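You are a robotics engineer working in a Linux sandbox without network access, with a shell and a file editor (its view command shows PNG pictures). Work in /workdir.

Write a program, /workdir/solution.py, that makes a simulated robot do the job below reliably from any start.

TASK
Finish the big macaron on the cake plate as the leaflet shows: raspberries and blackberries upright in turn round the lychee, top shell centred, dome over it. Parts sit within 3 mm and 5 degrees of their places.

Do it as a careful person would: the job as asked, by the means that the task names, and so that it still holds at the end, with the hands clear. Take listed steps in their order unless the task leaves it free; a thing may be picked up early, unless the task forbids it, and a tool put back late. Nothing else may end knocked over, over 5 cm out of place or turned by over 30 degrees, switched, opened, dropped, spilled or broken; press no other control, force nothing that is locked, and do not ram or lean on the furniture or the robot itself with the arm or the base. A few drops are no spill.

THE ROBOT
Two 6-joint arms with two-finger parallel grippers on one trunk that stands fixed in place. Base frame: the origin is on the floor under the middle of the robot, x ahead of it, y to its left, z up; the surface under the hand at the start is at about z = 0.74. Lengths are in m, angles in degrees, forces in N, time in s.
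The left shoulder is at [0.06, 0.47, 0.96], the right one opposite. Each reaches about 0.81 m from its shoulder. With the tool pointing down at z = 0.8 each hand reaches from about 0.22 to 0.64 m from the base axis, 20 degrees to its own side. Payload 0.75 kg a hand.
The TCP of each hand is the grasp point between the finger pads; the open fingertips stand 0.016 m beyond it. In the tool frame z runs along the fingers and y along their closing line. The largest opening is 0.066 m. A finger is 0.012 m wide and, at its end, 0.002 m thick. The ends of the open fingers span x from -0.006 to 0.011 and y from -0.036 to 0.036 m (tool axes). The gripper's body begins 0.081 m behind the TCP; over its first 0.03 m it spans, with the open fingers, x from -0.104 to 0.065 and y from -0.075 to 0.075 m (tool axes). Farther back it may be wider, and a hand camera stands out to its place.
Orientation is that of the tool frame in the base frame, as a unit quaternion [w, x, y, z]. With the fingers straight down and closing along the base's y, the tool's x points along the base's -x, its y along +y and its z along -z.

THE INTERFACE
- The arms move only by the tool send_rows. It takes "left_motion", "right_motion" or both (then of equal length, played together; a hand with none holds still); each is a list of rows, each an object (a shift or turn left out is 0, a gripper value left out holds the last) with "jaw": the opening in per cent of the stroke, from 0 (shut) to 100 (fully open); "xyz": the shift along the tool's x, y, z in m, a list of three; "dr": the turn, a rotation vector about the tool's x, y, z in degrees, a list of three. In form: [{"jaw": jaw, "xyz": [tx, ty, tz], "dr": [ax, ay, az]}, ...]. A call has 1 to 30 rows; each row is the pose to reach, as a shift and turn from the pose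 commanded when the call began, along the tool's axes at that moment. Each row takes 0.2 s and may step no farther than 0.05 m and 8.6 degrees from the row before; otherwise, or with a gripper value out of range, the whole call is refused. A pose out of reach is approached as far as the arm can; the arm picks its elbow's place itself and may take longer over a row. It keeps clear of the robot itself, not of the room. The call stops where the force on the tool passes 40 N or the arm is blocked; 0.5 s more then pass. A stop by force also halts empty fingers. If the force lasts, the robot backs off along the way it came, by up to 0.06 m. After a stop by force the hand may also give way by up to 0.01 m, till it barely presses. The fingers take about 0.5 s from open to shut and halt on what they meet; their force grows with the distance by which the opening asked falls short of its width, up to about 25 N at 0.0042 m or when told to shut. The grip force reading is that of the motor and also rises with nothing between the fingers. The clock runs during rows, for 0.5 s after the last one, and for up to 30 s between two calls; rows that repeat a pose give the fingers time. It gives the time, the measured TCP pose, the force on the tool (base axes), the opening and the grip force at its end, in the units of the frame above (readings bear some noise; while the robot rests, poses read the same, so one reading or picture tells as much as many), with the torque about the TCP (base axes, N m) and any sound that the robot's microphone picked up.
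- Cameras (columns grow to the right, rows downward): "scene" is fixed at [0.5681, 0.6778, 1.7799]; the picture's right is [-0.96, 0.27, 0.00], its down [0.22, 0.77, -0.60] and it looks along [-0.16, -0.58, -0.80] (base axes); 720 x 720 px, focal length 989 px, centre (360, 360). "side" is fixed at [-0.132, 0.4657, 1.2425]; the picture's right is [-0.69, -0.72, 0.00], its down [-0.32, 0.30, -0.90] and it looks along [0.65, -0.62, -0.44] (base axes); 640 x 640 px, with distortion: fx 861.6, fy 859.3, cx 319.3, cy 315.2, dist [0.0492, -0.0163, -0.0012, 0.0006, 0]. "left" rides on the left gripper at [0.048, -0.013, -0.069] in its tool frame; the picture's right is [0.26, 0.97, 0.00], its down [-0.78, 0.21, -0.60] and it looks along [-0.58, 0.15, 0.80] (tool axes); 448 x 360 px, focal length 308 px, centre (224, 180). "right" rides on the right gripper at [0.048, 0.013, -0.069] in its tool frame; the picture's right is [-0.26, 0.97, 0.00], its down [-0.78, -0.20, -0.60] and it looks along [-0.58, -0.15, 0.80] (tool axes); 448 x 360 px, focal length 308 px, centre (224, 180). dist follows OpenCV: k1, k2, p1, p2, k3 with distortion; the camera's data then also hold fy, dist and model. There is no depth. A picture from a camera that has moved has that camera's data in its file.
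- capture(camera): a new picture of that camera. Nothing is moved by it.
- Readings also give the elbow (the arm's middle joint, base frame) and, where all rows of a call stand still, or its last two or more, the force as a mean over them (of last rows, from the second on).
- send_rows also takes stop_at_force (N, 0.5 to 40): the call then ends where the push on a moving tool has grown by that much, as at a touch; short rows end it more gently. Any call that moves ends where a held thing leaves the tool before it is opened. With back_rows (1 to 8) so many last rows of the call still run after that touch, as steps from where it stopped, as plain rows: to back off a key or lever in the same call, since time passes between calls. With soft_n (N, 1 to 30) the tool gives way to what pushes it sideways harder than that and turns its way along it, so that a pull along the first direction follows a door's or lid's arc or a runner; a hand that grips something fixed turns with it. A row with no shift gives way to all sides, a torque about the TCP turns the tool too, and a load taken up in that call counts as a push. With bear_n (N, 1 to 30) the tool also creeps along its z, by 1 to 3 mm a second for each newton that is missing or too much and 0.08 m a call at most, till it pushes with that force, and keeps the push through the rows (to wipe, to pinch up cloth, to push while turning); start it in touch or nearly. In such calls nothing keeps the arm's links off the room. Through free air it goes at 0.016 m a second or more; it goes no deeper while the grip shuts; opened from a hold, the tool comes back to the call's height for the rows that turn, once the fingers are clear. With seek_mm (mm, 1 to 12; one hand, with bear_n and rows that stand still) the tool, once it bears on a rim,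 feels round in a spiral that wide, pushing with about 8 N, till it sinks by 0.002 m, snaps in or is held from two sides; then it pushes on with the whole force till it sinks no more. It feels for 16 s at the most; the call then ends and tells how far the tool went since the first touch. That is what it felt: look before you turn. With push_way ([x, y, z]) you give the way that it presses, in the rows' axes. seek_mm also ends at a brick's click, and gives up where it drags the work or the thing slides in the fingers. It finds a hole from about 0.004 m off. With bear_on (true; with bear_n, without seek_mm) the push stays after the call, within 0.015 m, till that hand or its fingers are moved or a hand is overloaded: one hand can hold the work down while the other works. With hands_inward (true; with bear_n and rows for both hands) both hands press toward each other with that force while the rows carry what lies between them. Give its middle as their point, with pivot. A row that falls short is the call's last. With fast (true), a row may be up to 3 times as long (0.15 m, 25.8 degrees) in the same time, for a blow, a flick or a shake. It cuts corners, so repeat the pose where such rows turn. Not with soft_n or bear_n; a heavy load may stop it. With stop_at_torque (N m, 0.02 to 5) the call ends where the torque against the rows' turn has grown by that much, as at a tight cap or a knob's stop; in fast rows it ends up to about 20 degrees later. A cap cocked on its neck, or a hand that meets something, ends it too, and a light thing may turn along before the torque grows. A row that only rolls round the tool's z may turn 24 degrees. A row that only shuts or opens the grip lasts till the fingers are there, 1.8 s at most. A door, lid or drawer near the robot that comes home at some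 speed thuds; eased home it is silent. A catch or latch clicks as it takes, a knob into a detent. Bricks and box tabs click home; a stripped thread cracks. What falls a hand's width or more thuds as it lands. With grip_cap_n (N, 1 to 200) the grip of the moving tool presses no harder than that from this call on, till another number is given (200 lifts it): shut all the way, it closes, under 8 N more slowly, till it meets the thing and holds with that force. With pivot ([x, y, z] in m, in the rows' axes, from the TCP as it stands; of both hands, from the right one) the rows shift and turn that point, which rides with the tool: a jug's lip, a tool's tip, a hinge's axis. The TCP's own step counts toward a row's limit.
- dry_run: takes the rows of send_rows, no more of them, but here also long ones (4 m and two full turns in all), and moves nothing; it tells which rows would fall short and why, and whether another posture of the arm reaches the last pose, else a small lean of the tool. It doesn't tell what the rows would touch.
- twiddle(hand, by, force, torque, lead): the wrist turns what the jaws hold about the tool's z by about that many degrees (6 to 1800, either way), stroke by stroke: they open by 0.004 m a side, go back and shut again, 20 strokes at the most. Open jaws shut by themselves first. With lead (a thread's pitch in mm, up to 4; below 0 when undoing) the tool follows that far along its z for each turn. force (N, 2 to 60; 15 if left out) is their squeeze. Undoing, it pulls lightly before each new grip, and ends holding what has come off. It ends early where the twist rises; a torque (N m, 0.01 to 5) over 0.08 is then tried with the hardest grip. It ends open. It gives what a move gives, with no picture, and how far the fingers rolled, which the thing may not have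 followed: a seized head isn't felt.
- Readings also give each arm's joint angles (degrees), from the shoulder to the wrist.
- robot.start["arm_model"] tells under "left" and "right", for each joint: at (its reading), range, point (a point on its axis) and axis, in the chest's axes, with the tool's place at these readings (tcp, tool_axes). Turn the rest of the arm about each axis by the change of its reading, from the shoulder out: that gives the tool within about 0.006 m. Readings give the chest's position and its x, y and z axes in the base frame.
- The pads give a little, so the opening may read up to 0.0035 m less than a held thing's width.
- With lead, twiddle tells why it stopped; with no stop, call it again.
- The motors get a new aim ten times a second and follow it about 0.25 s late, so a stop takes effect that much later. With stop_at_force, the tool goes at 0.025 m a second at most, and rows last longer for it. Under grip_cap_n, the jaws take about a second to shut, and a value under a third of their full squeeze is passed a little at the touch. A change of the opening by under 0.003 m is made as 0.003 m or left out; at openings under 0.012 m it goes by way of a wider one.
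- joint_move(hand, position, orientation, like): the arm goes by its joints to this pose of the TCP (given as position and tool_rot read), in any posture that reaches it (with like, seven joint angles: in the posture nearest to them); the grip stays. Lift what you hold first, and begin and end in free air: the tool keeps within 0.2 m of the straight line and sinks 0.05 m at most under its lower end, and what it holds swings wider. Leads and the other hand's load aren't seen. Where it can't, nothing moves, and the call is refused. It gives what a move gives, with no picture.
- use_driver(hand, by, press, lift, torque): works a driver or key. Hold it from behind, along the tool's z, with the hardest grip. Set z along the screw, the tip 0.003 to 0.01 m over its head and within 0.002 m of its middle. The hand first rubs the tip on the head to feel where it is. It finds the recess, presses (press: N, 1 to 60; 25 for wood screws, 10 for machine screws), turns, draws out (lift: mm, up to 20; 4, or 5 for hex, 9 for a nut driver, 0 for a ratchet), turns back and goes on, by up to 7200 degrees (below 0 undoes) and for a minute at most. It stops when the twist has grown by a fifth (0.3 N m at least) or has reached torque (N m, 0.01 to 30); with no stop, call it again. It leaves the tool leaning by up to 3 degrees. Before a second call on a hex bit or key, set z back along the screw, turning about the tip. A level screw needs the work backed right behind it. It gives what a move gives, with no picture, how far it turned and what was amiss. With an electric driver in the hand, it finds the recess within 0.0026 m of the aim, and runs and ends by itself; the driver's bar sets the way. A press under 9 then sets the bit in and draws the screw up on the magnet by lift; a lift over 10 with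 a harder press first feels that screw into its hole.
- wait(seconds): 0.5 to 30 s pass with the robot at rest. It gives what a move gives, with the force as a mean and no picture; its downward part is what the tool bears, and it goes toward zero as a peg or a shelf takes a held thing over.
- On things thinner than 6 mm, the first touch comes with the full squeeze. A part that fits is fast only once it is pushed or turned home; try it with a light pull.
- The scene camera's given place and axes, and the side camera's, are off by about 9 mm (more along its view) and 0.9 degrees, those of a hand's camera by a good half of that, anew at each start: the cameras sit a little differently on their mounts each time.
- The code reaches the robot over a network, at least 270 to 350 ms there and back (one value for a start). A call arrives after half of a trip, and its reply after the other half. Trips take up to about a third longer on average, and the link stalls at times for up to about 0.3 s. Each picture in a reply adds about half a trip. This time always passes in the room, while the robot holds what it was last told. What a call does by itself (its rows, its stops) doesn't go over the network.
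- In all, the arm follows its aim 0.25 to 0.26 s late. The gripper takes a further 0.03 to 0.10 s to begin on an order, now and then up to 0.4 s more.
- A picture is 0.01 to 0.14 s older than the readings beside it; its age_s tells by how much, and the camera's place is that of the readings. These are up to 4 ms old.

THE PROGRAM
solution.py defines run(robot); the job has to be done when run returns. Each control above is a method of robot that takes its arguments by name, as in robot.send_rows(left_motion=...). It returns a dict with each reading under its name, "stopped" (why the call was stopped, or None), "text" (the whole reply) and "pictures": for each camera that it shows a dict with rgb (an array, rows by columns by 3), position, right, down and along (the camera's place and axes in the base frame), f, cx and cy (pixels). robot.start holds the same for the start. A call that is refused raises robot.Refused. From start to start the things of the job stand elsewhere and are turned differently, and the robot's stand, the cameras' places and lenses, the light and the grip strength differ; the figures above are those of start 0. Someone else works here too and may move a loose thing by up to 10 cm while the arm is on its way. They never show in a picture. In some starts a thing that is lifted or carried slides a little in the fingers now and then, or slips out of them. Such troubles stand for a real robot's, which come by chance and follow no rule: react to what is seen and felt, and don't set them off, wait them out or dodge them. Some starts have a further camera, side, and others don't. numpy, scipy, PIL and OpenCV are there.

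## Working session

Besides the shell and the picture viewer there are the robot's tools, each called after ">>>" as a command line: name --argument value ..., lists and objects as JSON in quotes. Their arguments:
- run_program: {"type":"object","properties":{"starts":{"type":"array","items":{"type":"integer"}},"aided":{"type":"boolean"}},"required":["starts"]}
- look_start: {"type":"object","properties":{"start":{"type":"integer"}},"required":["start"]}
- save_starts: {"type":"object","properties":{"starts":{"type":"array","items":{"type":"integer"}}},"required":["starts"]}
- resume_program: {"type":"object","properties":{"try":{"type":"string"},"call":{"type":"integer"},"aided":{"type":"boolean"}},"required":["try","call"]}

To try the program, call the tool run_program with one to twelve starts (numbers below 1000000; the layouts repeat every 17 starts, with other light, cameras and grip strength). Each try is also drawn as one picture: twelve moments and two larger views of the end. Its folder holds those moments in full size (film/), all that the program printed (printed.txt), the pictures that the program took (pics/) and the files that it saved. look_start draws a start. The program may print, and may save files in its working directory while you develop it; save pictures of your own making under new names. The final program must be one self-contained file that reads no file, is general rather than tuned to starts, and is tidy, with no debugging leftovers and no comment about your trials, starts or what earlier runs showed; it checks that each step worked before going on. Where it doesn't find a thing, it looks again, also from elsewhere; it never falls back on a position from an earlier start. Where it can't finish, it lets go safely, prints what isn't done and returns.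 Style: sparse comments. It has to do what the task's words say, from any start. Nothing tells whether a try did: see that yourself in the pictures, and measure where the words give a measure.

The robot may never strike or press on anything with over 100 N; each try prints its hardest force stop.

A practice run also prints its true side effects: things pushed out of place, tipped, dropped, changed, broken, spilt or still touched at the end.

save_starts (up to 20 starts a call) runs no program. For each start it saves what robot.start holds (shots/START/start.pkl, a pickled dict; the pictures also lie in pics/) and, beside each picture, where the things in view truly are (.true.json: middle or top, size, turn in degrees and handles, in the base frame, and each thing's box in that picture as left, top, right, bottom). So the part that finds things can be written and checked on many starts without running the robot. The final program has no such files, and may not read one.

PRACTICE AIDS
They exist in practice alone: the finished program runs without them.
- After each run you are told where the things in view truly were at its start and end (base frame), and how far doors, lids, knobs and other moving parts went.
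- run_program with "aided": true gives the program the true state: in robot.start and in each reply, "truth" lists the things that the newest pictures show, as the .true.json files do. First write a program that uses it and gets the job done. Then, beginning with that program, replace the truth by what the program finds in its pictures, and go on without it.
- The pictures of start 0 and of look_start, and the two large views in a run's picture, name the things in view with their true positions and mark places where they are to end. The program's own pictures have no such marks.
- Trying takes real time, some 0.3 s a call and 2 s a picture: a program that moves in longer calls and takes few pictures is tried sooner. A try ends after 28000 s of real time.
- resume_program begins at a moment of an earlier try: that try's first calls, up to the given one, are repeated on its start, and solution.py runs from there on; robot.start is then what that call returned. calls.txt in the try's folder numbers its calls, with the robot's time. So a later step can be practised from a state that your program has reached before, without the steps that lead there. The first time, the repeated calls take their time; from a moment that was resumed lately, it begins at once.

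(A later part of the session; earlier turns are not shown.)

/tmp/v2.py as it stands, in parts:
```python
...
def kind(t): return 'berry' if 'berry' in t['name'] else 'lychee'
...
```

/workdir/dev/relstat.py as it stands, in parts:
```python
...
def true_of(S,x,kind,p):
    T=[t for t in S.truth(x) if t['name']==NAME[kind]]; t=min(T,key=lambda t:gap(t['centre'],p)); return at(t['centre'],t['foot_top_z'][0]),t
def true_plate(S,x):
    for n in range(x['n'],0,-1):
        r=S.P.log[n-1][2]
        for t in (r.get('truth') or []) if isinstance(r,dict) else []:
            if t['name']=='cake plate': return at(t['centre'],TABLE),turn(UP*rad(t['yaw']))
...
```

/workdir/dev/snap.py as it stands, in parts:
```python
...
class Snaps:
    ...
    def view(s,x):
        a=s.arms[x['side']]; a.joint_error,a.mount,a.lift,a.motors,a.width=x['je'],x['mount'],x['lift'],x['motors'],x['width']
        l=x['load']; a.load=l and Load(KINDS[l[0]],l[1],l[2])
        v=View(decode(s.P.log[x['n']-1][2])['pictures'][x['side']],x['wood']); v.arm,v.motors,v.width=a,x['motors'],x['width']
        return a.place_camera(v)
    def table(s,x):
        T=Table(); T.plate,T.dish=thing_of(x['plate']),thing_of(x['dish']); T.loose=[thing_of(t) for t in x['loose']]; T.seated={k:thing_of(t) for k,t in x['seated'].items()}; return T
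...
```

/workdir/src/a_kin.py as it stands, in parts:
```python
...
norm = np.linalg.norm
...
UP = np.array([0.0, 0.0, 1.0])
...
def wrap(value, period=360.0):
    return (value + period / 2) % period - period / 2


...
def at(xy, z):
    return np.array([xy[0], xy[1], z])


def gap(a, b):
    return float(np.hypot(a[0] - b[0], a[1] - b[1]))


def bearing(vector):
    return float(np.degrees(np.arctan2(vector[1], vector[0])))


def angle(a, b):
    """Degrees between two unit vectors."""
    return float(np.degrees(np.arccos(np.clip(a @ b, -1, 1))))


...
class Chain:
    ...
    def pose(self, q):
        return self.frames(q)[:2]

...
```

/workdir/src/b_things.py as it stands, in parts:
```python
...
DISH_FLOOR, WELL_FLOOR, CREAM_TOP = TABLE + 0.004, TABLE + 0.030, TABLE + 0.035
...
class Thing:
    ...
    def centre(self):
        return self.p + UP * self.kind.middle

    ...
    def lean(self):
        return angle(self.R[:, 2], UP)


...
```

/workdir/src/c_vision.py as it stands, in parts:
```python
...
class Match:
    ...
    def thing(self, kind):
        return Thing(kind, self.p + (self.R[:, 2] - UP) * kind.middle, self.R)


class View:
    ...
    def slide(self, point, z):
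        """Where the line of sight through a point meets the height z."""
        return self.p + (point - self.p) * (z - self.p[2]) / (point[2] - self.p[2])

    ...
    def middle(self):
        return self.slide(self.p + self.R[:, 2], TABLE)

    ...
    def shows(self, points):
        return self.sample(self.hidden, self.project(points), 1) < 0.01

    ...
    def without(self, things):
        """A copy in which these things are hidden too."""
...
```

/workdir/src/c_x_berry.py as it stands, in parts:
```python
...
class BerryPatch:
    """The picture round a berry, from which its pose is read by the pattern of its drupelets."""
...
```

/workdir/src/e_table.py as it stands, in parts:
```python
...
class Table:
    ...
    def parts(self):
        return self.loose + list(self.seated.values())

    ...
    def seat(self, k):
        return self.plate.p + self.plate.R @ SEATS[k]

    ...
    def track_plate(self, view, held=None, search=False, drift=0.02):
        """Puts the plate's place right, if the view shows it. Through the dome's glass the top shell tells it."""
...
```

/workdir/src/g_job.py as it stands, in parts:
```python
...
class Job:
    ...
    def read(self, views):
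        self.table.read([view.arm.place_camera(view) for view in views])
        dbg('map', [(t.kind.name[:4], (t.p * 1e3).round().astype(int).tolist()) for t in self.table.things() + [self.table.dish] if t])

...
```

>>> run_program --starts '[0,3]' --aided true

```text
start 0: the program ran to its end; ended at 945 s after 408 calls; force stops 0; side effects: none; picture: runs/014_start0/film.png
truly, at the start (base frame, m): cake plate middle [0.491, -0.088, 0.757], turned -110.0 degrees; raspberry middle [0.369, 0.203, 0.754], turned -97.0 degrees; blackberry middle [0.407, 0.096, 0.754], turned -47.0 degrees; raspberry middle [0.363, 0.153, 0.754], turned 3.0 degrees; blackberry middle [0.47, 0.19, 0.754], turned 53.0 degrees; raspberry middle [0.356, 0.102, 0.754], turned 103.0 degrees; blackberry middle [0.464, 0.14, 0.754], turned 153.0 degrees; raspberry middle [0.42, 0.197, 0.754], turned -157.0 degrees; blackberry middle [0.457, 0.089, 0.754], turned -107.0 degrees; peeled lychee middle [0.413, 0.146, 0.753], turned -97.0 degrees; rose topped shell middle [0.315, -0.266, 0.76], turned 172.0 degrees; cake dome middle [0.506, -0.333, 0.798], turned 84.0 degrees; fruit dish middle [0.413, 0.146, 0.745], turned -97.0 degrees; shell saucer middle [0.301, -0.237, 0.742], turned -91.0 degrees; leaflet middle [0.724, -0.082, 0.873], turned -93.0 degrees
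truly, at the end (base frame, m): cake plate middle [0.492, -0.088, 0.757], turned -110.0 degrees; raspberry middle [0.463, -0.101, 0.78], turned -128.0 degrees; blackberry middle [0.52, -0.1, 0.78], turned -61.0 degrees; raspberry middle [0.521, -0.074, 0.78], turned 3.0 degrees; blackberry middle [0.503, -0.057, 0.78], turned -21.0 degrees; raspberry middle [0.505, -0.116, 0.78], turned 78.0 degrees; blackberry middle [0.481, -0.118, 0.78], turned 88.0 degrees; raspberry middle [0.479, -0.06, 0.78], turned -135.0 degrees; blackberry middle [0.462, -0.077, 0.78], turned -95.0 degrees; peeled lychee middle [0.492, -0.088, 0.779], turned -79.0 degrees; rose topped shell middle [0.491, -0.088, 0.807], turned 175.0 degrees; cake dome middle [0.492, -0.088, 0.808], turned 108.0 degrees; green macaron box middle [0.325, -0.605, 0.762], turned -2.0 degrees; address label middle [0.505, -0.65, 0.815], turned -90.0 degrees; shell saucer middle [0.301, -0.237, 0.742], turned -91.0 degrees; pink macaron box middle [0.325, -0.688, 0.762], turned 1.0 degrees
The macaron is finished and under its dome.
[340 793s] TROUBLE unseated 2
calls 408 pics 151 time 944.4

start 3: the program ran to its end; ended at 799 s after 329 calls; force stops 0; side effects: none; picture: runs/014_start3/film.png
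truly, at the start (base frame, m): cake plate middle [0.246, -0.101, 0.757], turned 180.0 degrees; raspberry middle [0.385, 0.117, 0.754], turned -91.0 degrees; blackberry middle [0.434, 0.014, 0.754], turned -41.0 degrees; raspberry middle [0.384, 0.066, 0.754], turned 9.0 degrees; blackberry middle [0.486, 0.115, 0.754], turned 59.0 degrees; raspberry middle [0.383, 0.015, 0.754], turned 109.0 degrees; blackberry middle [0.486, 0.064, 0.754], turned 159.0 degrees; raspberry middle [0.436, 0.116, 0.754], turned -151.0 degrees; blackberry middle [0.485, 0.013, 0.754], turned -101.0 degrees; peeled lychee middle [0.435, 0.065, 0.753], turned -91.0 degrees; rose topped shell middle [0.436, -0.195, 0.757], turned 150.0 degrees; cake dome middle [0.404, -0.417, 0.798], turned -118.0 degrees; fruit dish middle [0.435, 0.065, 0.745], turned -91.0 degrees; shell saucer middle [0.27, -0.295, 0.742], turned -90.0 degrees; leaflet middle [0.647, -0.176, 0.873], turned -89.0 degrees
truly, at the end (base frame, m): cake plate middle [0.246, -0.101, 0.757], turned 180.0 degrees; raspberry middle [0.268, -0.078, 0.78], turned -113.0 degrees; blackberry middle [0.277, -0.102, 0.78], turned -23.0 degrees; raspberry middle [0.223, -0.123, 0.78], turned 105.0 degrees; blackberry middle [0.246, -0.068, 0.78], turned 94.0 degrees; raspberry middle [0.268, -0.124, 0.78], turned 110.0 degrees; blackberry middle [0.244, -0.132, 0.78], turned 104.0 degrees; raspberry middle [0.223, -0.078, 0.78], turned 89.0 degrees; blackberry middle [0.214, -0.101, 0.78], turned 1.0 degrees; peeled lychee middle [0.246, -0.101, 0.779], turned -170.0 degrees; rose topped shell middle [0.244, -0.102, 0.807], turned 177.0 degrees; cake dome middle [0.246, -0.101, 0.808], turned -64.0 degrees; shell saucer middle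 [0.27, -0.295, 0.742], turned -90.0 degrees; green macaron box middle [0.275, -0.655, 0.762], turned -2.0 degrees; address label middle [0.455, -0.7, 0.815], turned -90.0 degrees; label feeder middle [0.481, -0.7, 0.777], turned -90.0 degrees
The macaron is finished and under its dome.

calls 329 pics 113 time 799.0
```

```bash
cd /workdir && grep -n -E "plan|sits|scan|TRUTH|TROUBLE|map|down|closed|in hand" runs/014_start0/dbg.txt | cut -c1-260
```

```text
2:[23 45s] map [('top ', [326, -273, 744]), ('dome', [509, -325, 740]), ('rasp', [359, 198, 744]), ('rasp', [417, 188, 744]), ('rasp', [355, 147, 744]), ('rasp', [350, 95, 744]), ('blac', [468, 183, 744]), ('blac', [464, 131, 744]), ('blac', [401, 91, 744]), (
25:[46 104s] map [('top ', [316, -265, 743]), ('dome', [507, -333, 740]), ('rasp', [371, 205, 744]), ('rasp', [365, 154, 744]), ('rasp', [358, 103, 744]), ('rasp', [422, 198, 744]), ('blac', [408, 96, 744]), ('blac', [466, 141, 744]), ('blac', [460, 91, 744]),
27:[61 148s] map [('top ', [316, -265, 743]), ('dome', [506, -332, 740]), ('rasp', [372, 206, 744]), ('rasp', [422, 199, 744]), ('rasp', [365, 155, 744]), ('rasp', [358, 104, 744]), ('blac', [472, 192, 744]), ('blac', [466, 142, 744]), ('blac', [409, 98, 744])
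29:[64 159s] map [('top ', [316, -265, 743]), ('dome', [506, -332, 740]), ('rasp', [371, 205, 744]), ('rasp', [364, 155, 744]), ('rasp', [358, 104, 744]), ('rasp', [421, 199, 744]), ('blac', [408, 97, 744]), ('blac', [472, 192, 744]), ('blac', [465, 141, 744])
31:[68 178s] TRUTH 
32:[68 178s] plan 2.709 right raspberry [0.3578 0.1041 0.744 ] 0 pick [ 1.21  62.602 17.     0.018] put [ 0.498 38.347 17.     0.007] seat 7 [ 0.5071 -0.1165  0.77  ]
39:[76 198s]  closed 0.0178 [-0.0397 -0.1674 -0.1224] 3.586
40:[79 205s]  in hand [-0.0204 -0.0518 -0.0976] 0.7292 0.9143 0.0178
42:[81 208s]  in hand [-0.0378 -0.0612 -0.0694] 0.7292 0.8286 0.0178
44:[83 211s]  down [-0.3899  0.2608  2.0713] 2.581 
48:[86 215s]   sits 7 raspberry 0.9246 0.2478
49:[86 215s] plan 5.476 left raspberry [0.4214 0.1986 0.744 ] 0 pick [  1.589 -72.922  26.      0.018] put [  1.548 -51.501  26.      0.007] seat 3 [ 0.4805 -0.0584  0.77  ]
56:[94 238s]  closed 0.0182 [ 0.2815 -0.609  -0.0413] 4.81
57:[97 246s]  in hand [ 0.0402  0.0388 -0.155 ] 0.75 0.9722 0.0182
59:[99 250s]  in hand [ 0.0367  0.0599 -0.1363] 0.75 0.9722 0.0182
61:[104 257s]  down [ 0.6715 -0.4997  3.0709] 2.528 
65:[107 262s]   sits 3 raspberry 1.116 2.04
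66:[107 262s] plan 5.845 right raspberry [0.3644 0.1546 0.744 ] 0 pick [ 0.96  64.033 34.     0.018] put [ 0.885 64.675 34.     0.007] seat 1 [ 0.5227 -0.0725  0.77  ]
73:[115 288s]  closed 0.0182 [-0.1075 -0.4642  0.5801] 2.803
74:[118 296s]  in hand [0.0523 0.0422 0.001 ] 0.7708 0.9189 0.0182
76:[120 300s]  in hand [0.0764 0.0768 0.0053] 0.7708 0.8108 0.0182
78:[122 302s]  down [ 0.1495 -0.6706  1.8836] 1.931 
82:[125 307s]   sits 1 raspberry 2.669 7.574
86:[127 314s]   sits 7 raspberry 1.326 2.628
89:[127 314s]   sits 3 raspberry 0.8549 3.351
93:[127 314s]   sits 1 raspberry 0.8043 3.577
94:[127 314s] TRUTH rasp 1.1 t0 z770; rasp 0.5 t0 z770; rasp 1.9 t0 z770
95:[127 314s] plan 3.718 left raspberry [0.3709 0.2052 0.744 ] 0 pick [  0.609 -40.442   0.      0.018] put [  0.609 -51.233   0.      0.007] seat None [0.3558 0.1019 0.744 ]
102:[136 340s]  closed 0.0178 [-0.2597  0.1405  0.5639] 1.002
103:[139 346s]  in hand [ 0.0826  0.0016 -0.2944] 0.75 0.9444 0.0178
104:[141 349s]  in hand [ 0.0636  0.0135 -0.2695] 0.75 0.9167 0.0178
105:[143 351s]  down [0.448  0.0052 1.6008] 1.5 
108:[146 356s] plan 2.435 right raspberry [0.3561 0.1017 0.7443] 2 pick [ 0.937 62.633 17.     0.018] put [ 0.499 42.393 17.     0.007] seat 5 [ 0.4646 -0.1008  0.77  ]
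115:[156 381s]  closed 0.0175 [-0.1461 -0.057  -0.5936] 6.583
116:[159 388s]  in hand [-0.0167  0.1155  0.2549] 0.6875 0.8788 0.0175
118:[161 391s]  in hand [-0.0483  0.0516  0.053 ] 0.7083 0.7941 0.0175
120:[163 394s]  down [ 0.0163 -0.5482  2.2257] 3.052 
124:[167 405s]   sits 7 raspberry 1.095 0.8303
127:[167 405s]   sits 3 raspberry 0.9723 10.04
130:[167 405s]   sits 1 raspberry 0.9603 5.238
133:[167 405s]   sits 5 raspberry 0.7986 6.73
137:[169 410s]   sits 3 raspberry 0.2051 7.033
141:[171 413s]   sits 3 raspberry 0.6962 3.384
142:[171 413s] TRUTH rasp 1.2 t0 z770; rasp 1.1 t0 z770; rasp 0.5 t0 z770; rasp 1.9 t0 z770
143:[171 413s] plan 3.452 right blackberry [0.4084 0.0974 0.744 ] 0 pick [ 1.266 58.468 22.     0.018] put [ 0.511 44.717 22.     0.007] seat 0 [ 0.5236 -0.0985  0.77  ]
150:[178 431s]  closed 0.0175 [-1.7726 -2.345  -0.3707] 5.606
151:[181 439s]  in hand [ 0.0385 -0.036  -0.1819] 0.7083 0.8529 0.0175
153:[183 442s]  in hand [ 0.061  -0.0512 -0.1685] 0.7083 0.7353 0.0175
155:[185 445s]  down [-0.3953 -0.4658  2.4316] 2.849 
159:[188 449s]   sits 0 blackberry 0.6934 4.253
160:[188 449s] plan 5.153 right blackberry [0.4589 0.0909 0.744 ] 0 pick [ 1.112 54.595 30.     0.018] put [ 0.927 68.287 30.     0.007] seat 4 [ 0.464  -0.0761  0.77  ]
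167:[197 473s]  closed 0.0175 [-0.849  -0.6381 -0.2111] 4.089
168:[200 480s]  in hand [ 0.0278  0.021  -0.0541] 0.7083 0.8529 0.0175
170:[202 484s]  in hand [ 0.0816  0.0187 -0.0004] 0.7292 0.7429 0.0175
172:[205 488s]  down [ 0.3129 -0.4929  3.4504] 2.711 
176:[208 493s]   sits 4 blackberry 1.487 3.706
177:[208 493s] plan 3.718 left blackberry [0.4654 0.1415 0.744 ] 0 pick [  0.609 -39.032   0.      0.018] put [  0.609 -51.233   0.      0.007] seat None [0.3558 0.1019 0.744 ]
184:[218 522s]  closed 0.0178 [ 0.2337 -0.4789  0.1704] 1.307
185:[221 527s]  in hand [-0.1676 -0.0071 -0.0891] 0.75 0.9444 0.0178
186:[223 530s]  in hand [-0.1117 -0.0477 -0.131 ] 0.7292 0.9714 0.0178
187:[225 533s]  down [-0.1934  0.3211  1.0985] 1.5 
190:[228 537s] plan 3.626 right blackberry [0.3535 0.1038 0.7442] 0 pick [ 1.248 44.925 17.     0.018] put [ 1.378 -8.202 17.     0.007] seat 6 [ 0.4829 -0.1178  0.77  ]
197:[238 564s]  closed 0.0178 [-1.0534 -0.95   -0.3962] 0.68
198:[241 572s]  in hand [ 0.02    0.0178 -0.1505] 0.7083 0.8824 0.0178
200:[243 575s]  in hand [ 0.0296 -0.0937 -0.2924] 0.7292 0.6857 0.0178
202:[245 578s]  down [0.034  0.1593 2.1318] 2.857 
206:[248 583s]   sits 6 blackberry 0.157 0.6297
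207:[248 583s] plan 3.718 left blackberry [0.4718 0.1921 0.744 ] 0 pick [  0.609 -34.025   0.      0.018] put [  0.609 -51.233   0.      0.007] seat None [0.3558 0.1019 0.744 ]
214:[256 604s]  closed 0.0182 [-0.1123  0.0454 -0.1168] 0.5919
215:[259 611s]  in hand [-0.0305  0.0277  0.0028] 0.7083 0.9118 0.0182
216:[261 614s]  in hand [-0.0415  0.003  -0.0894] 0.75 0.8889 0.0182
217:[263 617s]  down [ 0.0327 -0.3293  0.85  ] 1.5 
220:[266 621s] plan 3.599 right blackberry [0.3555 0.1016 0.7439] 0 pick [ 1.154 62.677 17.     0.018] put [ 1.444  0.831 17.     0.007] seat 2 [ 0.5062 -0.0566  0.77  ]
227:[275 645s]  closed 0.0182 [-0.3473 -0.4697  0.261 ] 6.697
228:[278 654s]  in hand [ 0.1062 -0.0282 -0.0815] 0.75 0.8611 0.0182
230:[280 657s]  in hand [ 0.1384  0.017  -0.1545] 0.75 0.75 0.0182
232:[285 665s]  down [0.4072 0.6994 2.3193] 2.198 
236:[290 679s]   sits 7 raspberry 0.996 0.9414
240:[290 679s]   sits 3 raspberry 0.4903 3.511
243:[290 679s]   sits 1 raspberry 0.8164 3.968
246:[290 679s]   sits 5 raspberry 1.647 8.457
249:[290 679s]   sits 0 blackberry 0.8738 4.993
252:[290 679s]   sits 4 blackberry 0.1195 1.438
255:[290 679s]   sits 6 blackberry 0.7028 4.731
258:[290 679s]   sits 2 blackberry 1.847 7.726
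262:[292 686s]   sits 5 raspberry 0.3207 4.178
265:[292 686s]   sits 2 blackberry 2.321 8.22
269:[294 690s]   sits 2 blackberry 2.336 5.188
270:[294 690s] TRUTH rasp 1.2 t0 z770; blac 1.5 t0 z770; rasp 1.1 t0 z770; blac 1.4 t0 z770; rasp 0.5 t0 z770; blac 1.0 t0 z770; rasp 1.9 t0 z770; blac 1.5 t0 z770
271:[294 690s] plan 3.068 left lychee [0.415  0.1481 0.744 ] 0 pick [  0.284 -42.216   0.      0.018] put [  0.284 -51.233   0.      0.005] seat None [0.3558 0.1019 0.744 ]
275:[303 715s]  closed 0.0252 [-0.6904  0.3713  0.1844] 0
276:[306 720s]  in hand [-0.1637 -0.1106  0.0895] 0.7292 0.9714 0.0252
277:[308 723s]  in hand [-0.1752 -0.1507  0.009 ] 0.7292 0.9143 0.0252
278:[310 726s]  down [0.0031 0.153  1.493 ] 1.5 
280:[313 730s] plan 3.205 right lychee [0.3558 0.1013 0.7435] 0 pick [ 1.404 38.643 17.     0.018] put [ 0.801 65.422 17.     0.005] seat 8 [ 0.4935 -0.0877  0.77  ]
284:[325 759s]  closed 0.0252 [-1.181  -0.6518 -0.7331] 0
285:[328 767s]  in hand [ 0.0909 -0.1812 -0.4052] 0.7292 0.5429 0.0252
287:[330 770s]  in hand [-0.0266 -0.1285  0.7795] 0.7292 0.5429 0.0252
289:[332 772s]  down [ 0.5737 -0.0837  3.2732] 2.495 
293:[336 783s]   sits 7 raspberry 1.718 3.108
296:[336 783s]   sits 3 raspberry 1.373 3.815
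299:[336 783s]   sits 1 raspberry 2.298 4.136
302:[336 783s]   sits 5 raspberry 1.579 7.464
305:[336 783s]   sits 0 blackberry 1.629 5.304
308:[336 783s]   sits 4 blackberry 1.818 2.064
311:[336 783s]   sits 6 blackberry 1.082 4.508
314:[336 783s]   sits 2 blackberry 3.515 8.552
315:[336 783s]  scan [-0.25 -0.75  0.  ] 1 0.761003
316:[336 783s]   sits 8 lychee 0.9068 0
320:[338 789s]   sits 5 raspberry 1.792 1.009
323:[338 789s]   sits 2 blackberry 3.449 6.411
327:[340 793s]   sits 2 blackberry 3.29 6.903
328:[340 793s] TROUBLE unseated 2
331:[340 793s] TRUTH rasp 1.2 t0 z770; blac 1.5 t0 z770; rasp 1.1 t0 z770; blac 1.4 t0 z770; rasp 0.5 t0 z770; blac 1.0 t0 z770; rasp 1.9 t0 z770; blac 1.5 t0 z770; peel 1.0 t0 z770
332:[340 793s] plan 8.393 right blackberry [ 0.5039 -0.0571  0.772 ] 5 pick [  5.069 -17.062  12.      0.012] put [  2.825 -11.245  12.      0.007] seat 2 [ 0.5057 -0.0581  0.77  ]
342:[348 814s]  closed 0.0175 [ 0.4891 -0.4579  3.7223] 2.774
349:[354 824s]  closed 0.0178 [-0.2133  0.1357  0.5358] 1.355
350:[357 829s]  in hand [ 0.029  -0.1853  0.2064] 0.7292 0.8571 0.0178
352:[359 832s]  in hand [ 0.0756 -0.1008  0.0642] 0.7083 0.5882 0.0178
354:[361 834s]  down [-0.5084  0.128   3.0996] 1.705 
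358:[366 849s]   sits 7 raspberry 1.339 1.581
361:[366 849s]   sits 3 raspberry 2.044 13.15
364:[366 849s]   sits 1 raspberry 0.6197 4.261
367:[366 849s]   sits 5 raspberry 0.46 1.852
370:[366 849s]   sits 0 blackberry 1.516 2.031
373:[366 849s]   sits 4 blackberry 0.2628 3.41
376:[366 849s]   sits 6 blackberry 0.5183 2.451
377:[366 849s]  scan [0. 0. 0.] 1 0.75018597
378:[366 849s]   sits 8 lychee 0.9068 0
381:[366 849s]   sits 2 blackberry 1.314 4.405
385:[368 856s]   sits 3 raspberry 0.4115 4.465
386:[368 856s] TRUTH rasp 0.5 t0 z770; blac 2.4 t0 z770; rasp 0.5 t0 z770; blac 0.9 t0 z770; rasp 1.2 t0 z770; blac 0.1 t0 z770; rasp 1.2 t0 z770; blac 0.1 t0 z770; peel 0.0 t0 z770
387:[368 856s] plan 0.7907 right top shell [ 0.3162 -0.2649  0.7427] 0 pick [ 0.327 38.7    6.     0.018] put [ 0.339 41.433  6.     0.012] seat 9 [ 0.4937 -0.0873  0.791 ]
391:[375 872s]  closed 0.0241 [-0.1686  0.1698 -0.6845] 1.025
392:[378 879s]  in hand [-0.0461  0.1387 -0.2286] 0.5357 0.8167 0.0241
394:[380 882s]  in hand [ 0.2056  0.0997 -0.192 ] 0.5357 0.8333 0.0241
396:[382 885s]  down [-0.1554 -0.4291  1.9908] 2.5 
399:[386 896s]   sits 9 top shell 0.8334 0.6869
400:[386 896s] TRUTH rasp 0.5 t0 z770; blac 2.4 t0 z770; rasp 0.5 t0 z770; blac 0.9 t0 z770; rasp 1.2 t0 z770; blac 0.1 t0 z770; rasp 1.2 t0 z770; blac 0.1 t0 z770; peel 0.0 t0 z770; rose 1.0 t0 z791
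401:[386 896s] plan 0.499 right dome [ 0.5064 -0.3324  0.74  ] 0 pick [ 0.    17.134  6.     0.018] put [ 0.374 41.452  6.     0.014] seat 10 [ 0.4939 -0.087   0.75  ]
405:[394 914s]  closed 0.0231 [ 0.453  -0.0469 -0.6733] 0
406:[397 921s]  in hand [ 0.11    0.0789 -0.2039] 0.7292 0.9714 0.0231
408:[399 926s]  in hand [ 0.0507  0.0596 -0.1556] 0.7292 0.8571 0.0231
410:[403 932s]  down [ 0.2968 -0.0152  2.6304] 1.5 
413:[407 939s]   sits 10 dome 0.287 0
414:[407 939s] TRUTH rasp 0.5 t0 z770; blac 2.4 t0 z770; rasp 0.5 t0 z770; blac 0.9 t0 z770; rasp 1.2 t0 z770; blac 0.1 t0 z770; rasp 1.2 t0 z770; blac 0.1 t0 z770; peel 0.0 t0 z770; rose 1.0 t0 z791; cake 0.0 t0 z750
```

View /workdir/runs/014_start0/film.png

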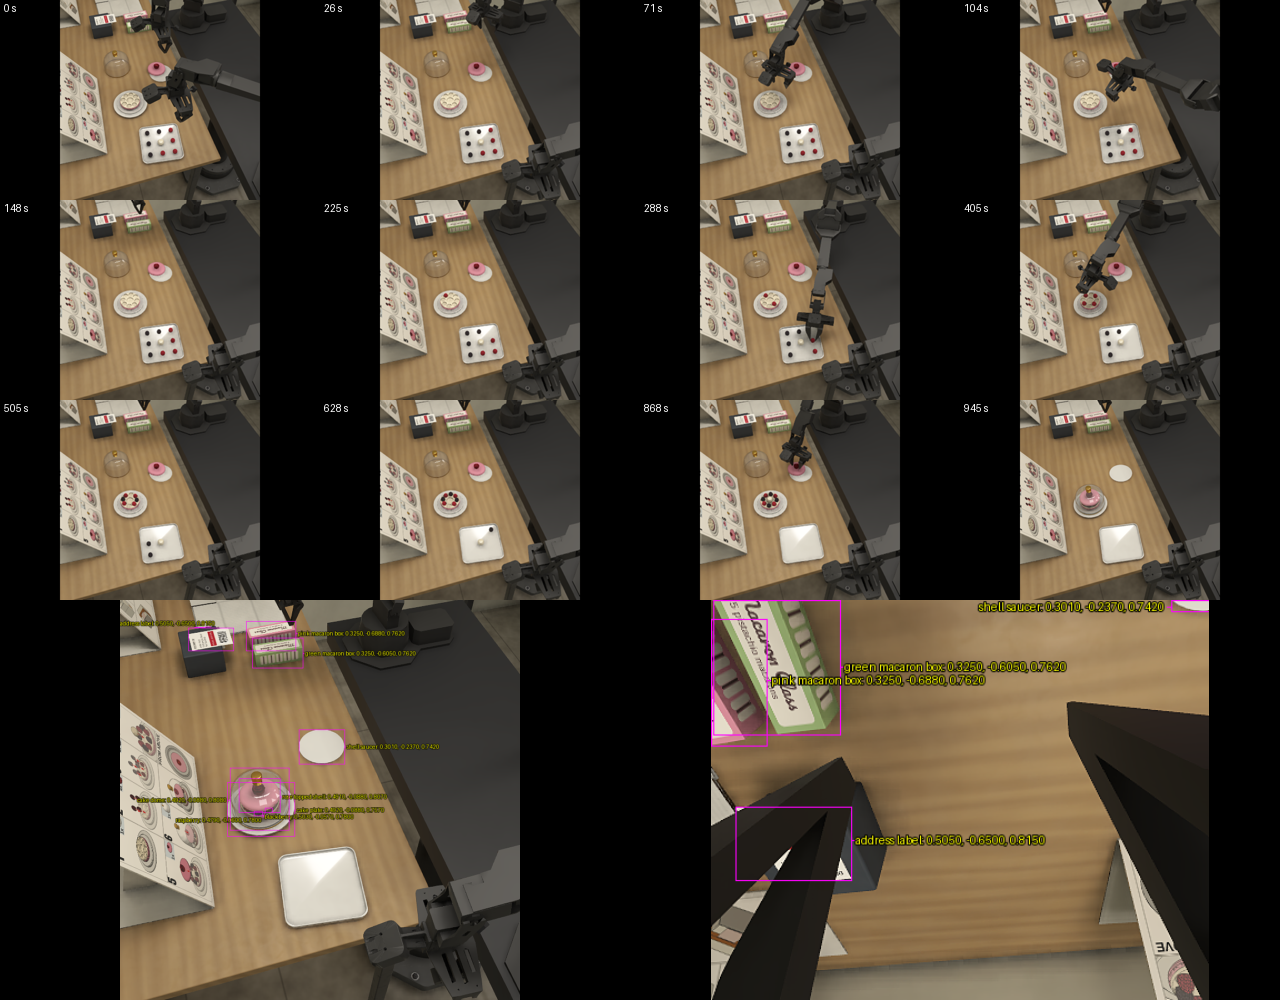

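```bash
cd /workdir && cat dev/snap.py dev/off.py dev/relstat.py dev/x4.py; grep -E "sits|TRUTH|TROUBLE" runs/014_start3/dbg.txt | cut -c1-200 | awk '{printf "%s %s %s %s %s| ", $1,$4,substr($5,1,4),$(NF-1),$NF} END {print ""}' | cut -c1-3000
```

```text
exec(open('/workdir/dev/off.py').read())
KINDS={k.name:k for k in (RASPBERRY,BLACKBERRY,LYCHEE,SHELL,DOME,PLATE,DISH)}
def thing_of(s): return s and Thing(KINDS[s[0]],s[1].copy(),s[2].copy())
class Snaps:
    def __init__(s,run):
        s.run=run; s.P=Play(run); s.snaps=s.P.d['snaps']; s.arms={k:Arm(s.P,k) for k in('left','right')}; s.by={x['n']:x for x in s.snaps}
    def rgb(s,x): return cv2.imdecode(s.P.log[x['n']-1][2]['pictures'][x['side']]['rgb'],1)
    def view(s,x):
        a=s.arms[x['side']]; a.joint_error,a.mount,a.lift,a.motors,a.width=x['je'],x['mount'],x['lift'],x['motors'],x['width']
        l=x['load']; a.load=l and Load(KINDS[l[0]],l[1],l[2])
        v=View(decode(s.P.log[x['n']-1][2])['pictures'][x['side']],x['wood']); v.arm,v.motors,v.width=a,x['motors'],x['width']
        return a.place_camera(v)
    def table(s,x):
        T=Table(); T.plate,T.dish=thing_of(x['plate']),thing_of(x['dish']); T.loose=[thing_of(t) for t in x['loose']]; T.seated={k:thing_of(t) for k,t in x['seated'].items()}; return T
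    def truth(s,x):
        for n in range(x['n'],0,-1):
            r=s.P.log[n-1][2]
            if isinstance(r,dict) and r.get('truth'): return r['truth']
def runs(prefix): return sorted([p.split('/')[-1] for p in glob.glob(f'/workdir/runs/{prefix}_start*')],key=lambda r:int(r.split('start')[1]))
def sheet(ims,cols,path='/tmp/a.png'):
    ims=list(ims); ims+=[ims[0]*0]*(-len(ims)%cols)
    cv2.imwrite(path,np.vstack([np.hstack(ims[i:i+cols]) for i in range(0,len(ims),cols)])[:,:,::-1])
def label(im,t):
    im=np.ascontiguousarray(im); cv2.putText(im,t,(3,12),0,.42,(0,255,0),1); return im
import pickle,time,json,glob,sys
for f in sorted(glob.glob('/workdir/src/[a-z]_*.py')): exec(compile(open(f).read(),f,'exec'))
np.set_printoptions(precision=4,suppress=True,linewidth=200)
def dbg(*a): print(*[f'{x:.4g}' if isinstance(x,float) else x for x in a])
def decode(r):
    r=dict(r)
    if r.get('pictures'): r['pictures']={k:dict(p,rgb=cv2.imdecode(p['rgb'],1)) for k,p in r['pictures'].items()}
    return r
class Play:
    class Refused(Exception): pass
    def __init__(s,run):
        s.d=pickle.load(open(f'/workdir/runs/{run}/log.pkl','rb')); s.start=s.d['start']; s.log=s.d['log']; s.i=0
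    def capture(s,camera): return decode(s.log[s.i][2])
    def views(s,arms):
        out=[]
        for s.i,(name,kw,r) in enumerate(s.log):
            for k,a in arms.items():
                if isinstance(r,dict) and k+'_tool_rot' in r: a.read(r)
            if name=='capture' and kw['camera'] in arms:
                a=arms[kw['camera']]; out.append(a.look()); out[-1].i=s.i
        return out
    def truth(s,i=None):
        T={}
        for r in [s.start]+[l[2] for l in s.log[:i]]:
            if isinstance(r,dict):
                for t in r.get('truth') or []: T[t['name'],tuple(t['centre'])]=t
        return list(T.values())
exec(open('/workdir/dev/snap.py').read())
NAME={'raspberry':'raspberry','blackberry':'blackberry','lychee':'peeled lychee','top shell':'rose topped shell','dome':'cake dome'}
def releases(run):
    S=Snaps(run)
    for i,x in enumerate(S.snaps[:-1]):
        y=S.snaps[i+1]
        if x['load'] and x['tag']=='put' and y['load'] and y['width']>x['width']+.003: yield S,i,x
def true_of(S,x,kind,p):
    T=[t for t in S.truth(x) if t['name']==NAME[kind]]; t=min(T,key=lambda t:gap(t['centre'],p)); return at(t['centre'],t['foot_top_z'][0]),t
def true_plate(S,x):
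    for n in range(x['n'],0,-1):
        r=S.P.log[n-1][2]
        for t in (r.get('truth') or []) if isinstance(r,dict) else []:
            if t['name']=='cake plate': return at(t['centre'],TABLE),turn(UP*rad(t['yaw']))
if __name__=='__main__':
  rows=[]
  for run in runs(sys.argv[1]):
    for S,i,x in releases(run):
        p,R=x['tool']; est=p+R@x['load'][1]; pl=x['plate']
        if gap(est,pl[1])>.05: continue
        tr,t=true_of(S,x,x['load'][0],est); tp,tR=true_plate(S,x)
        zk={'top shell':[9],'dome':[10]}.get(x['load'][0],range(9))
        e_est=min((est-pl[1]-pl[2]@SEATS[k] for k in zk),key=norm); e_tr=min((tr-tp-tR@SEATS[k] for k in zk),key=norm)
        yaw=bearing(-R[:,0]); Y=turn(UP*rad(yaw)); tilt=np.degrees(np.arccos(-R[2,2]))
        rows.append([list(NAME).index(x['load'][0]),tilt,*(Y.T@e_est*1e3),*(Y.T@(e_tr-e_est)*1e3),t['tilt'],int(run.split('start')[1]),x['n'],x['side']=='left',np.degrees(x['motors'][2])])
  A=np.array(rows); np.set_printoptions(precision=2)
  for name,m in (('rasp',A[:,0]==0),('black',A[:,0]==1),('lychee',A[:,0]==2),('shell',A[:,0]==3),('dome',A[:,0]==4),('berry tilt<15',(A[:,0]<2)&(A[:,1]<15)),('berry tilt>15',(A[:,0]<2)&(A[:,1]>=15)),('berry left',(A[:,0]<2)&(A[:,11]==1)),('berry right',(A[:,0]<2)&(A[:,11]==0))):
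    print(name,m.sum(),'est mean',A[m,2:5].mean(0),'sd',A[m,2:5].std(0),'| err mean',A[m,5:8].mean(0),'sd',A[m,5:8].std(0))
  tot=A[:,2:5]+A[:,5:8]
  for r,t in zip(A,tot):
    if np.hypot(*t[:2])>2.0 or t[2]>4.5 or r[8]>4: print(r[[9,10,0,1,12,8]].round(),'est',r[2:5],'err',r[5:8])

RNG = np.random.default_rng(5)
OFF = [None]
_bring = Arm.bring
def bring(self, point, target, R, across, height):
    if self.load and target[2] > .76:
        a = RNG.uniform(0, 2 * np.pi); m = RNG.uniform(2.3, 4.5) * MM
        target = target + m * np.array([np.cos(a), np.sin(a), 0]) + UP * 0.002
    _bring(self, point, target, R, across, height)
Arm.bring = bring
def work(self):
    global RNG
    RNG = np.random.default_rng(int(abs(self.robot.start['truth'][0]['centre'][1]) * 1e3))
    table = self.table
    self.prepare()
    arm = min(self.arms, key=lambda arm: gap(arm.chain.shoulder, table.plate.p))
    self.inspect_plate(arm)
    self.serve(RASPBERRY, range(0, 8, 2))
    self.serve(BLACKBERRY, range(1, 8, 2))
    self.serve(LYCHEE, [CENTRE])
    for aside, tilt, d in ((0, 0, .16), (40, 0, .16), (-40, 0, .16), (0, -15, .16), (0, -25, .16), (0, -15, .2)):
        self.look_at(arm, table.plate.p + UP * 0.035, aside, tilt, d)
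Job.work = work
[67   174s] TRUTH| [88 7 rasp 0.6244 0.6196| [113 1 rasp 1.547 1.242| [134 3 rasp 1.223 3.597| [162 7 rasp 0.1871 2.533| [162 1 rasp 0.9244 0.7648| [162 3 rasp 1.235 4.489| [162 5 rasp 0.1946 2.888| [162 rasp 0.7 t0 z770| [181 0 blac 0.6056 1.542| [201 2 blac 1.107 2.504| [239 6 blac 1.385 1.239| [263 7 rasp 0.3934 2.544| [263 1 rasp 1.545 2.51| [263 3 rasp 0.4274 0.423| [263 5 rasp 0.3584 1.71| [263 0 blac 0.9865 2.229| [263 2 blac 1.678 1.935| [263 6 blac 1.177 2.415| [263 4 blac 0.8156 2.131| [263 rasp 0.7 t0 z770| [284 7 rasp 0.9574 0.2242| [284 1 rasp 2.278 2.104| [284 3 rasp 0.7771 2.234| [284 5 rasp 1.159 1.201| [284 0 blac 0.7675 0.5202| [284 2 blac 2.158 0.6933| [284 6 blac 0.9412 1.68| [284 4 blac 1.384 1.887| [284 8 lych 0.5602 0| [284 rasp 0.7 t0 z770| [308 9 top 1.961 0.9606| [308 rasp 0.7 t0 z791| [328 10 dome 0.3617 0| [328 rasp 0.7 z791; cak| 
```

```bash
cd /workdir && cat > dev/p1.py <<'E'
exec(open('/workdir/dev/relstat.py').read().split("if __name__")[0])
def dbg(*a): pass
rows=[]; ims=[]
for run in sys.argv[1:]:
    S=Snaps(run)
    for x in S.snaps:
        if x['load'] or not x['seated'] or 9 in x['seated']: continue
        v=S.view(x); T=S.table(x)
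        if gap(v.middle(),T.plate.p)>.1 or v.p[2]-.77>.25: continue
        tp,tR=true_plate(S,x)
        if not T.track_plate(v,search=True): continue
        for k,part in T.seated.items():
            if k>7: continue
            tr,t=true_of(S,x,part.kind.name,tp+T.seat(k)-T.plate.p)
            part.p=at(T.plate.p+tr-tp,WELL_FLOOR)
        for k,part in T.seated.items():
            if k>7: continue
            tr,t=true_of(S,x,part.kind.name,tp+T.seat(k)-T.plate.p)
            if not v.shows(part.centre()[None])[0]: continue
            vv=v.without(o for o in T.parts() if o is not part and norm(o.centre()-v.p)<norm(part.centre()-v.p))
            B=BerryPatch(vv,part.centre()); m=B.pose(0.004); th=m.thing(part.kind)
            m2=B.pose(0.004,np.eye(3),180)if 0 else m
            pl=vv.slide(th.centre(),WELL_FLOOR+.01)
            d=(part.centre()-v.p); d/=norm(d)
            rows.append((run,x['n'],k,part.kind.name[:4],t['tilt'],round(norm(part.centre()-v.p)*1e3),round(angle(-d,UP)),round(th.lean(),1),round(m.support,2),round(m.seen,2),np.round((pl-part.p)[:2]*1e3,1),round(wrap(bearing(m.R[:,0])-t['yaw'])), round(wrap(bearing(m.R[:,2])-bearing(d)))))
for r in rows: print(*r)
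E
python3 dev/p1.py 014_start0 | awk '{print}' | cut -c1-120 | sort -k3,3n -k2,2n | head -90
```

```text
014_start0 290 0 blac 0 162 13 4.4 0.6 1.0 [-0.   0.6] 0 165
014_start0 292 0 blac 0 165 17 2.7 0.6 1.0 [-0.6  0.2] 1 -100
014_start0 294 0 blac 0 166 18 3.6 0.56 1.0 [0.3 0.3] 1 155
014_start0 336 0 blac 0 161 13 5.3 0.63 1.0 [0.  0.7] 0 171
014_start0 338 0 blac 0 165 17 3.7 0.63 1.0 [-0.7  0.4] 2 -87
014_start0 340 0 blac 0 167 19 4.7 0.61 1.0 [0.2 0.6] 1 -171
014_start0 366 0 blac 0 162 13 4.4 0.66 1.0 [1.3 0.4] 0 148
014_start0 368 0 blac 0 162 17 2.5 0.6 1.0 [0.7 0.2] 1 -143
014_start0 127 1 rasp 0 169 21 2.7 0.43 1.0 [-0.3 -0.2] 1 119
014_start0 167 1 rasp 0 171 21 4.4 0.48 1.0 [-0.1 -0.3] 0 96
014_start0 169 1 rasp 0 175 23 3.2 0.45 1.0 [-0.3  0.2] 1 175
014_start0 171 1 rasp 0 174 24 8.7 0.33 0.97 [-1.2  0.9] 6 -113
014_start0 290 1 rasp 0 169 21 3.3 0.47 1.0 [-0.2 -0.2] 1 124
014_start0 292 1 rasp 0 172 24 4.2 0.48 1.0 [-0.3  0.3] 2 -174
014_start0 294 1 rasp 0 174 25 3.2 0.5 1.0 [-0.3  0.2] 2 -178
014_start0 336 1 rasp 0 169 21 2.2 0.51 1.0 [-0.4 -0.1] 1 154
014_start0 338 1 rasp 0 172 24 2.8 0.49 1.0 [-0.2  0.1] 1 156
014_start0 340 1 rasp 0 174 25 4.3 0.46 1.0 [-0.4  0.5] 3 -160
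014_start0 343 1 rasp 0 139 43 0.1 0.57 0.95 [-0.1 -0.5] 0 118
014_start0 345 1 rasp 0 117 49 3.0 0.58 0.89 [-0.4 -0. ] 1 -162
014_start0 348 1 rasp 0 119 48 3.1 0.45 0.65 [0.8 0.2] 3 -70
014_start0 350 1 rasp 0 119 48 2.6 0.58 0.95 [ 1.3 -0.6] 1 -167
014_start0 354 1 rasp 0 117 50 10.4 0.33 0.69 [ 3.2 -0.9] 6 -162
014_start0 366 1 rasp 0 169 21 2.5 0.51 1.0 [0.4 0.1] 2 -177
014_start0 368 1 rasp 0 170 24 3.9 0.5 1.0 [0.5 0.1] 2 -171
014_start0 290 2 blac 0 175 26 9.7 0.44 0.94 [0.3 1.2] -2 134
014_start0 292 2 blac 0 177 27 6.6 0.49 0.97 [-0.3  1.1] 2 164
014_start0 294 2 blac 0 177 27 3.4 0.5 0.99 [-0.8  0.7] 3 -152
014_start0 336 2 blac 0 175 26 8.5 0.43 0.95 [0.3 1.1] -1 130
014_start0 338 2 blac 0 177 27 6.0 0.45 0.96 [-1.4  1.1] 4 -129
014_start0 340 2 blac 0 178 27 2.3 0.48 0.98 [-0.7  0.6] 1 -160
014_start0 366 2 blac 0 175 25 10.9 0.43 0.92 [-0.9  1.4] 4 -154
014_start0 368 2 blac 0 175 27 6.3 0.5 0.97 [0.2 0.6] 1 -178
014_start0 107 3 rasp 0 119 49 3.3 0.58 1.0 [-0.5  0.6] 4 -124
014_start0 127 3 rasp 0 176 27 2.0 0.36 1.0 [-1.1  0.5] 1 113
014_start0 167 3 rasp 0 177 26 4.4 0.45 0.98 [-1.8  0.9] 2 -155
014_start0 169 3 rasp 0 178 26 6.0 0.37 0.97 [-1.3  1.3] 2 -158
014_start0 171 3 rasp 0 175 25 3.9 0.44 0.99 [-1.4  0.4] 2 -132
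014_start0 290 3 rasp 0 176 26 16.3 0.31 0.91 [-3.6  0.4] 7 -95
014_start0 292 3 rasp 0 175 26 4.7 0.43 1.0 [-1.4  0.2] 4 -74
014_start0 294 3 rasp 0 174 25 13.5 0.46 0.94 [-2.6  1.6] 7 -124
014_start0 336 3 rasp 0 176 26 4.0 0.38 0.98 [-1.2  1. ] 1 -167
014_start0 338 3 rasp 0 175 26 7.5 0.5 0.97 [-1.5  1.4] 3 -159
014_start0 340 3 rasp 0 175 25 5.3 0.5 0.99 [-1.7  0.4] 3 -107
014_start0 343 3 rasp 0 115 27 0.6 0.59 1.0 [-0.9  0.2] 1 -64
014_start0 345 3 rasp 0 90 32 2.3 0.58 1.0 [-0.8  1. ] 2 -73
014_start0 348 3 rasp 0 93 31 2.2 0.63 1.0 [0.2 0.6] 0 -1
014_start0 350 3 rasp 0 93 31 2.6 0.62 1.0 [0.1 0.7] 0 -2
014_start0 354 3 rasp 0 90 32 1.9 0.61 1.0 [0.1 0.7] 0 6
014_start0 366 3 rasp 0 176 26 3.2 0.4 0.99 [-0.3  0.7] 1 -163
014_start0 368 3 rasp 0 173 26 2.8 0.47 1.0 [0.3 0.7] 0 152
014_start0 290 4 blac 0 173 24 1.1 0.58 1.0 [-0.8  0.7] 1 138
014_start0 292 4 blac 0 170 22 1.0 0.6 1.0 [-0.8  0.6] 1 131
014_start0 294 4 blac 0 168 20 2.5 0.47 1.0 [-0.7  0.8] 0 85
014_start0 336 4 blac 0 173 24 2.1 0.58 1.0 [-0.6  0.8] 0 131
014_start0 338 4 blac 0 170 22 3.6 0.5 0.99 [-1.4  0.9] 2 -148
014_start0 340 4 blac 0 169 21 2.1 0.45 1.0 [-1.1  0.5] 2 -122
014_start0 343 4 blac 0 117 29 1.7 0.61 1.0 [-0.4  0.7] 1 -59
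014_start0 345 4 blac 0 94 36 0.1 0.6 1.0 [-0.6  1.1] 0 55
014_start0 348 4 blac 0 97 35 0.6 0.6 1.0 [ 0.6 -0.5] 0 142
014_start0 350 4 blac 0 97 35 0.4 0.59 1.0 [ 0.6 -0.5] 0 127
014_start0 354 4 blac 0 94 36 0.8 0.58 1.0 [ 0.6 -0.5] 0 164
014_start0 366 4 blac 0 173 24 2.7 0.56 1.0 [ 0.4 -0.2] 1 113
014_start0 368 4 blac 0 168 23 2.7 0.58 1.0 [ 0.1 -1. ] 2 -54
014_start0 167 5 rasp 0 168 19 5.7 0.47 1.0 [-1. -1.] 2 -89
014_start0 169 5 rasp 0 166 15 12.0 0.31 1.0 [-1.7 -1.9] 1 -71
014_start0 171 5 rasp 0 163 13 3.0 0.5 1.0 [-0.9 -0.2] 0 -148
014_start0 290 5 rasp 0 167 19 8.1 0.38 1.0 [-0.1  0.8] 0 97
014_start0 292 5 rasp 0 163 15 2.6 0.52 1.0 [-0.6 -0.5] 1 -137
014_start0 294 5 rasp 0 162 13 1.4 0.55 1.0 [-0.6 -0.2] 0 166
014_start0 336 5 rasp 0 166 19 6.4 0.35 1.0 [-0.1  0.6] -1 95
014_start0 338 5 rasp 0 164 15 6.4 0.47 1.0 [0.  0.3] -1 104
014_start0 340 5 rasp 0 162 13 2.7 0.6 1.0 [-0.9 -0.3] 0 -149
014_start0 343 5 rasp 0 129 38 2.3 0.65 0.99 [-0.6 -0.2] -1 33
014_start0 345 5 rasp 0 109 45 1.1 0.66 0.66 [-0.4  0.6] 0 132
014_start0 348 5 rasp 0 112 45 0.6 0.62 0.74 [ 0.6 -0.2] -1 74
014_start0 350 5 rasp 0 112 45 2.3 0.62 0.73 [ 0.4 -0.6] -3 116
014_start0 354 5 rasp 0 109 46 1.7 0.61 0.66 [ 0.5 -0.2] -1 54
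014_start0 366 5 rasp 0 167 19 2.5 0.54 1.0 [ 0.6 -0.2] 0 91
014_start0 368 5 rasp 0 161 16 5.5 0.52 1.0 [0.2 0.1] 0 177
014_start0 290 6 blac 0 160 10 4.1 0.6 1.0 [-1.9  0. ] 0 -146
014_start0 292 6 blac 0 159 7 5.9 0.63 1.0 [-2.  -0.1] 0 -97
014_start0 294 6 blac 0 159 6 3.7 0.63 1.0 [-1.5 -0.3] 0 -62
014_start0 336 6 blac 0 160 11 3.9 0.69 1.0 [-1.8  0.1] -1 -156
014_start0 338 6 blac 0 159 7 4.0 0.64 1.0 [-1.8 -0. ] 0 -97
014_start0 340 6 blac 0 159 6 2.6 0.64 1.0 [-1.3  0.3] 0 -124
014_start0 343 6 blac 0 144 45 4.9 0.61 0.95 [-0.6 -1.3] 0 174
014_start0 345 6 blac 0 125 52 2.1 0.59 0.92 [-1.4  1. ] 1 42
014_start0 348 6 blac 0 128 51 1.9 0.61 0.99 [ 0.4 -0.6] 1 171
014_start0 350 6 blac 0 128 51 3.0 0.59 0.98 [ 0.4 -0.8] 1 166
```

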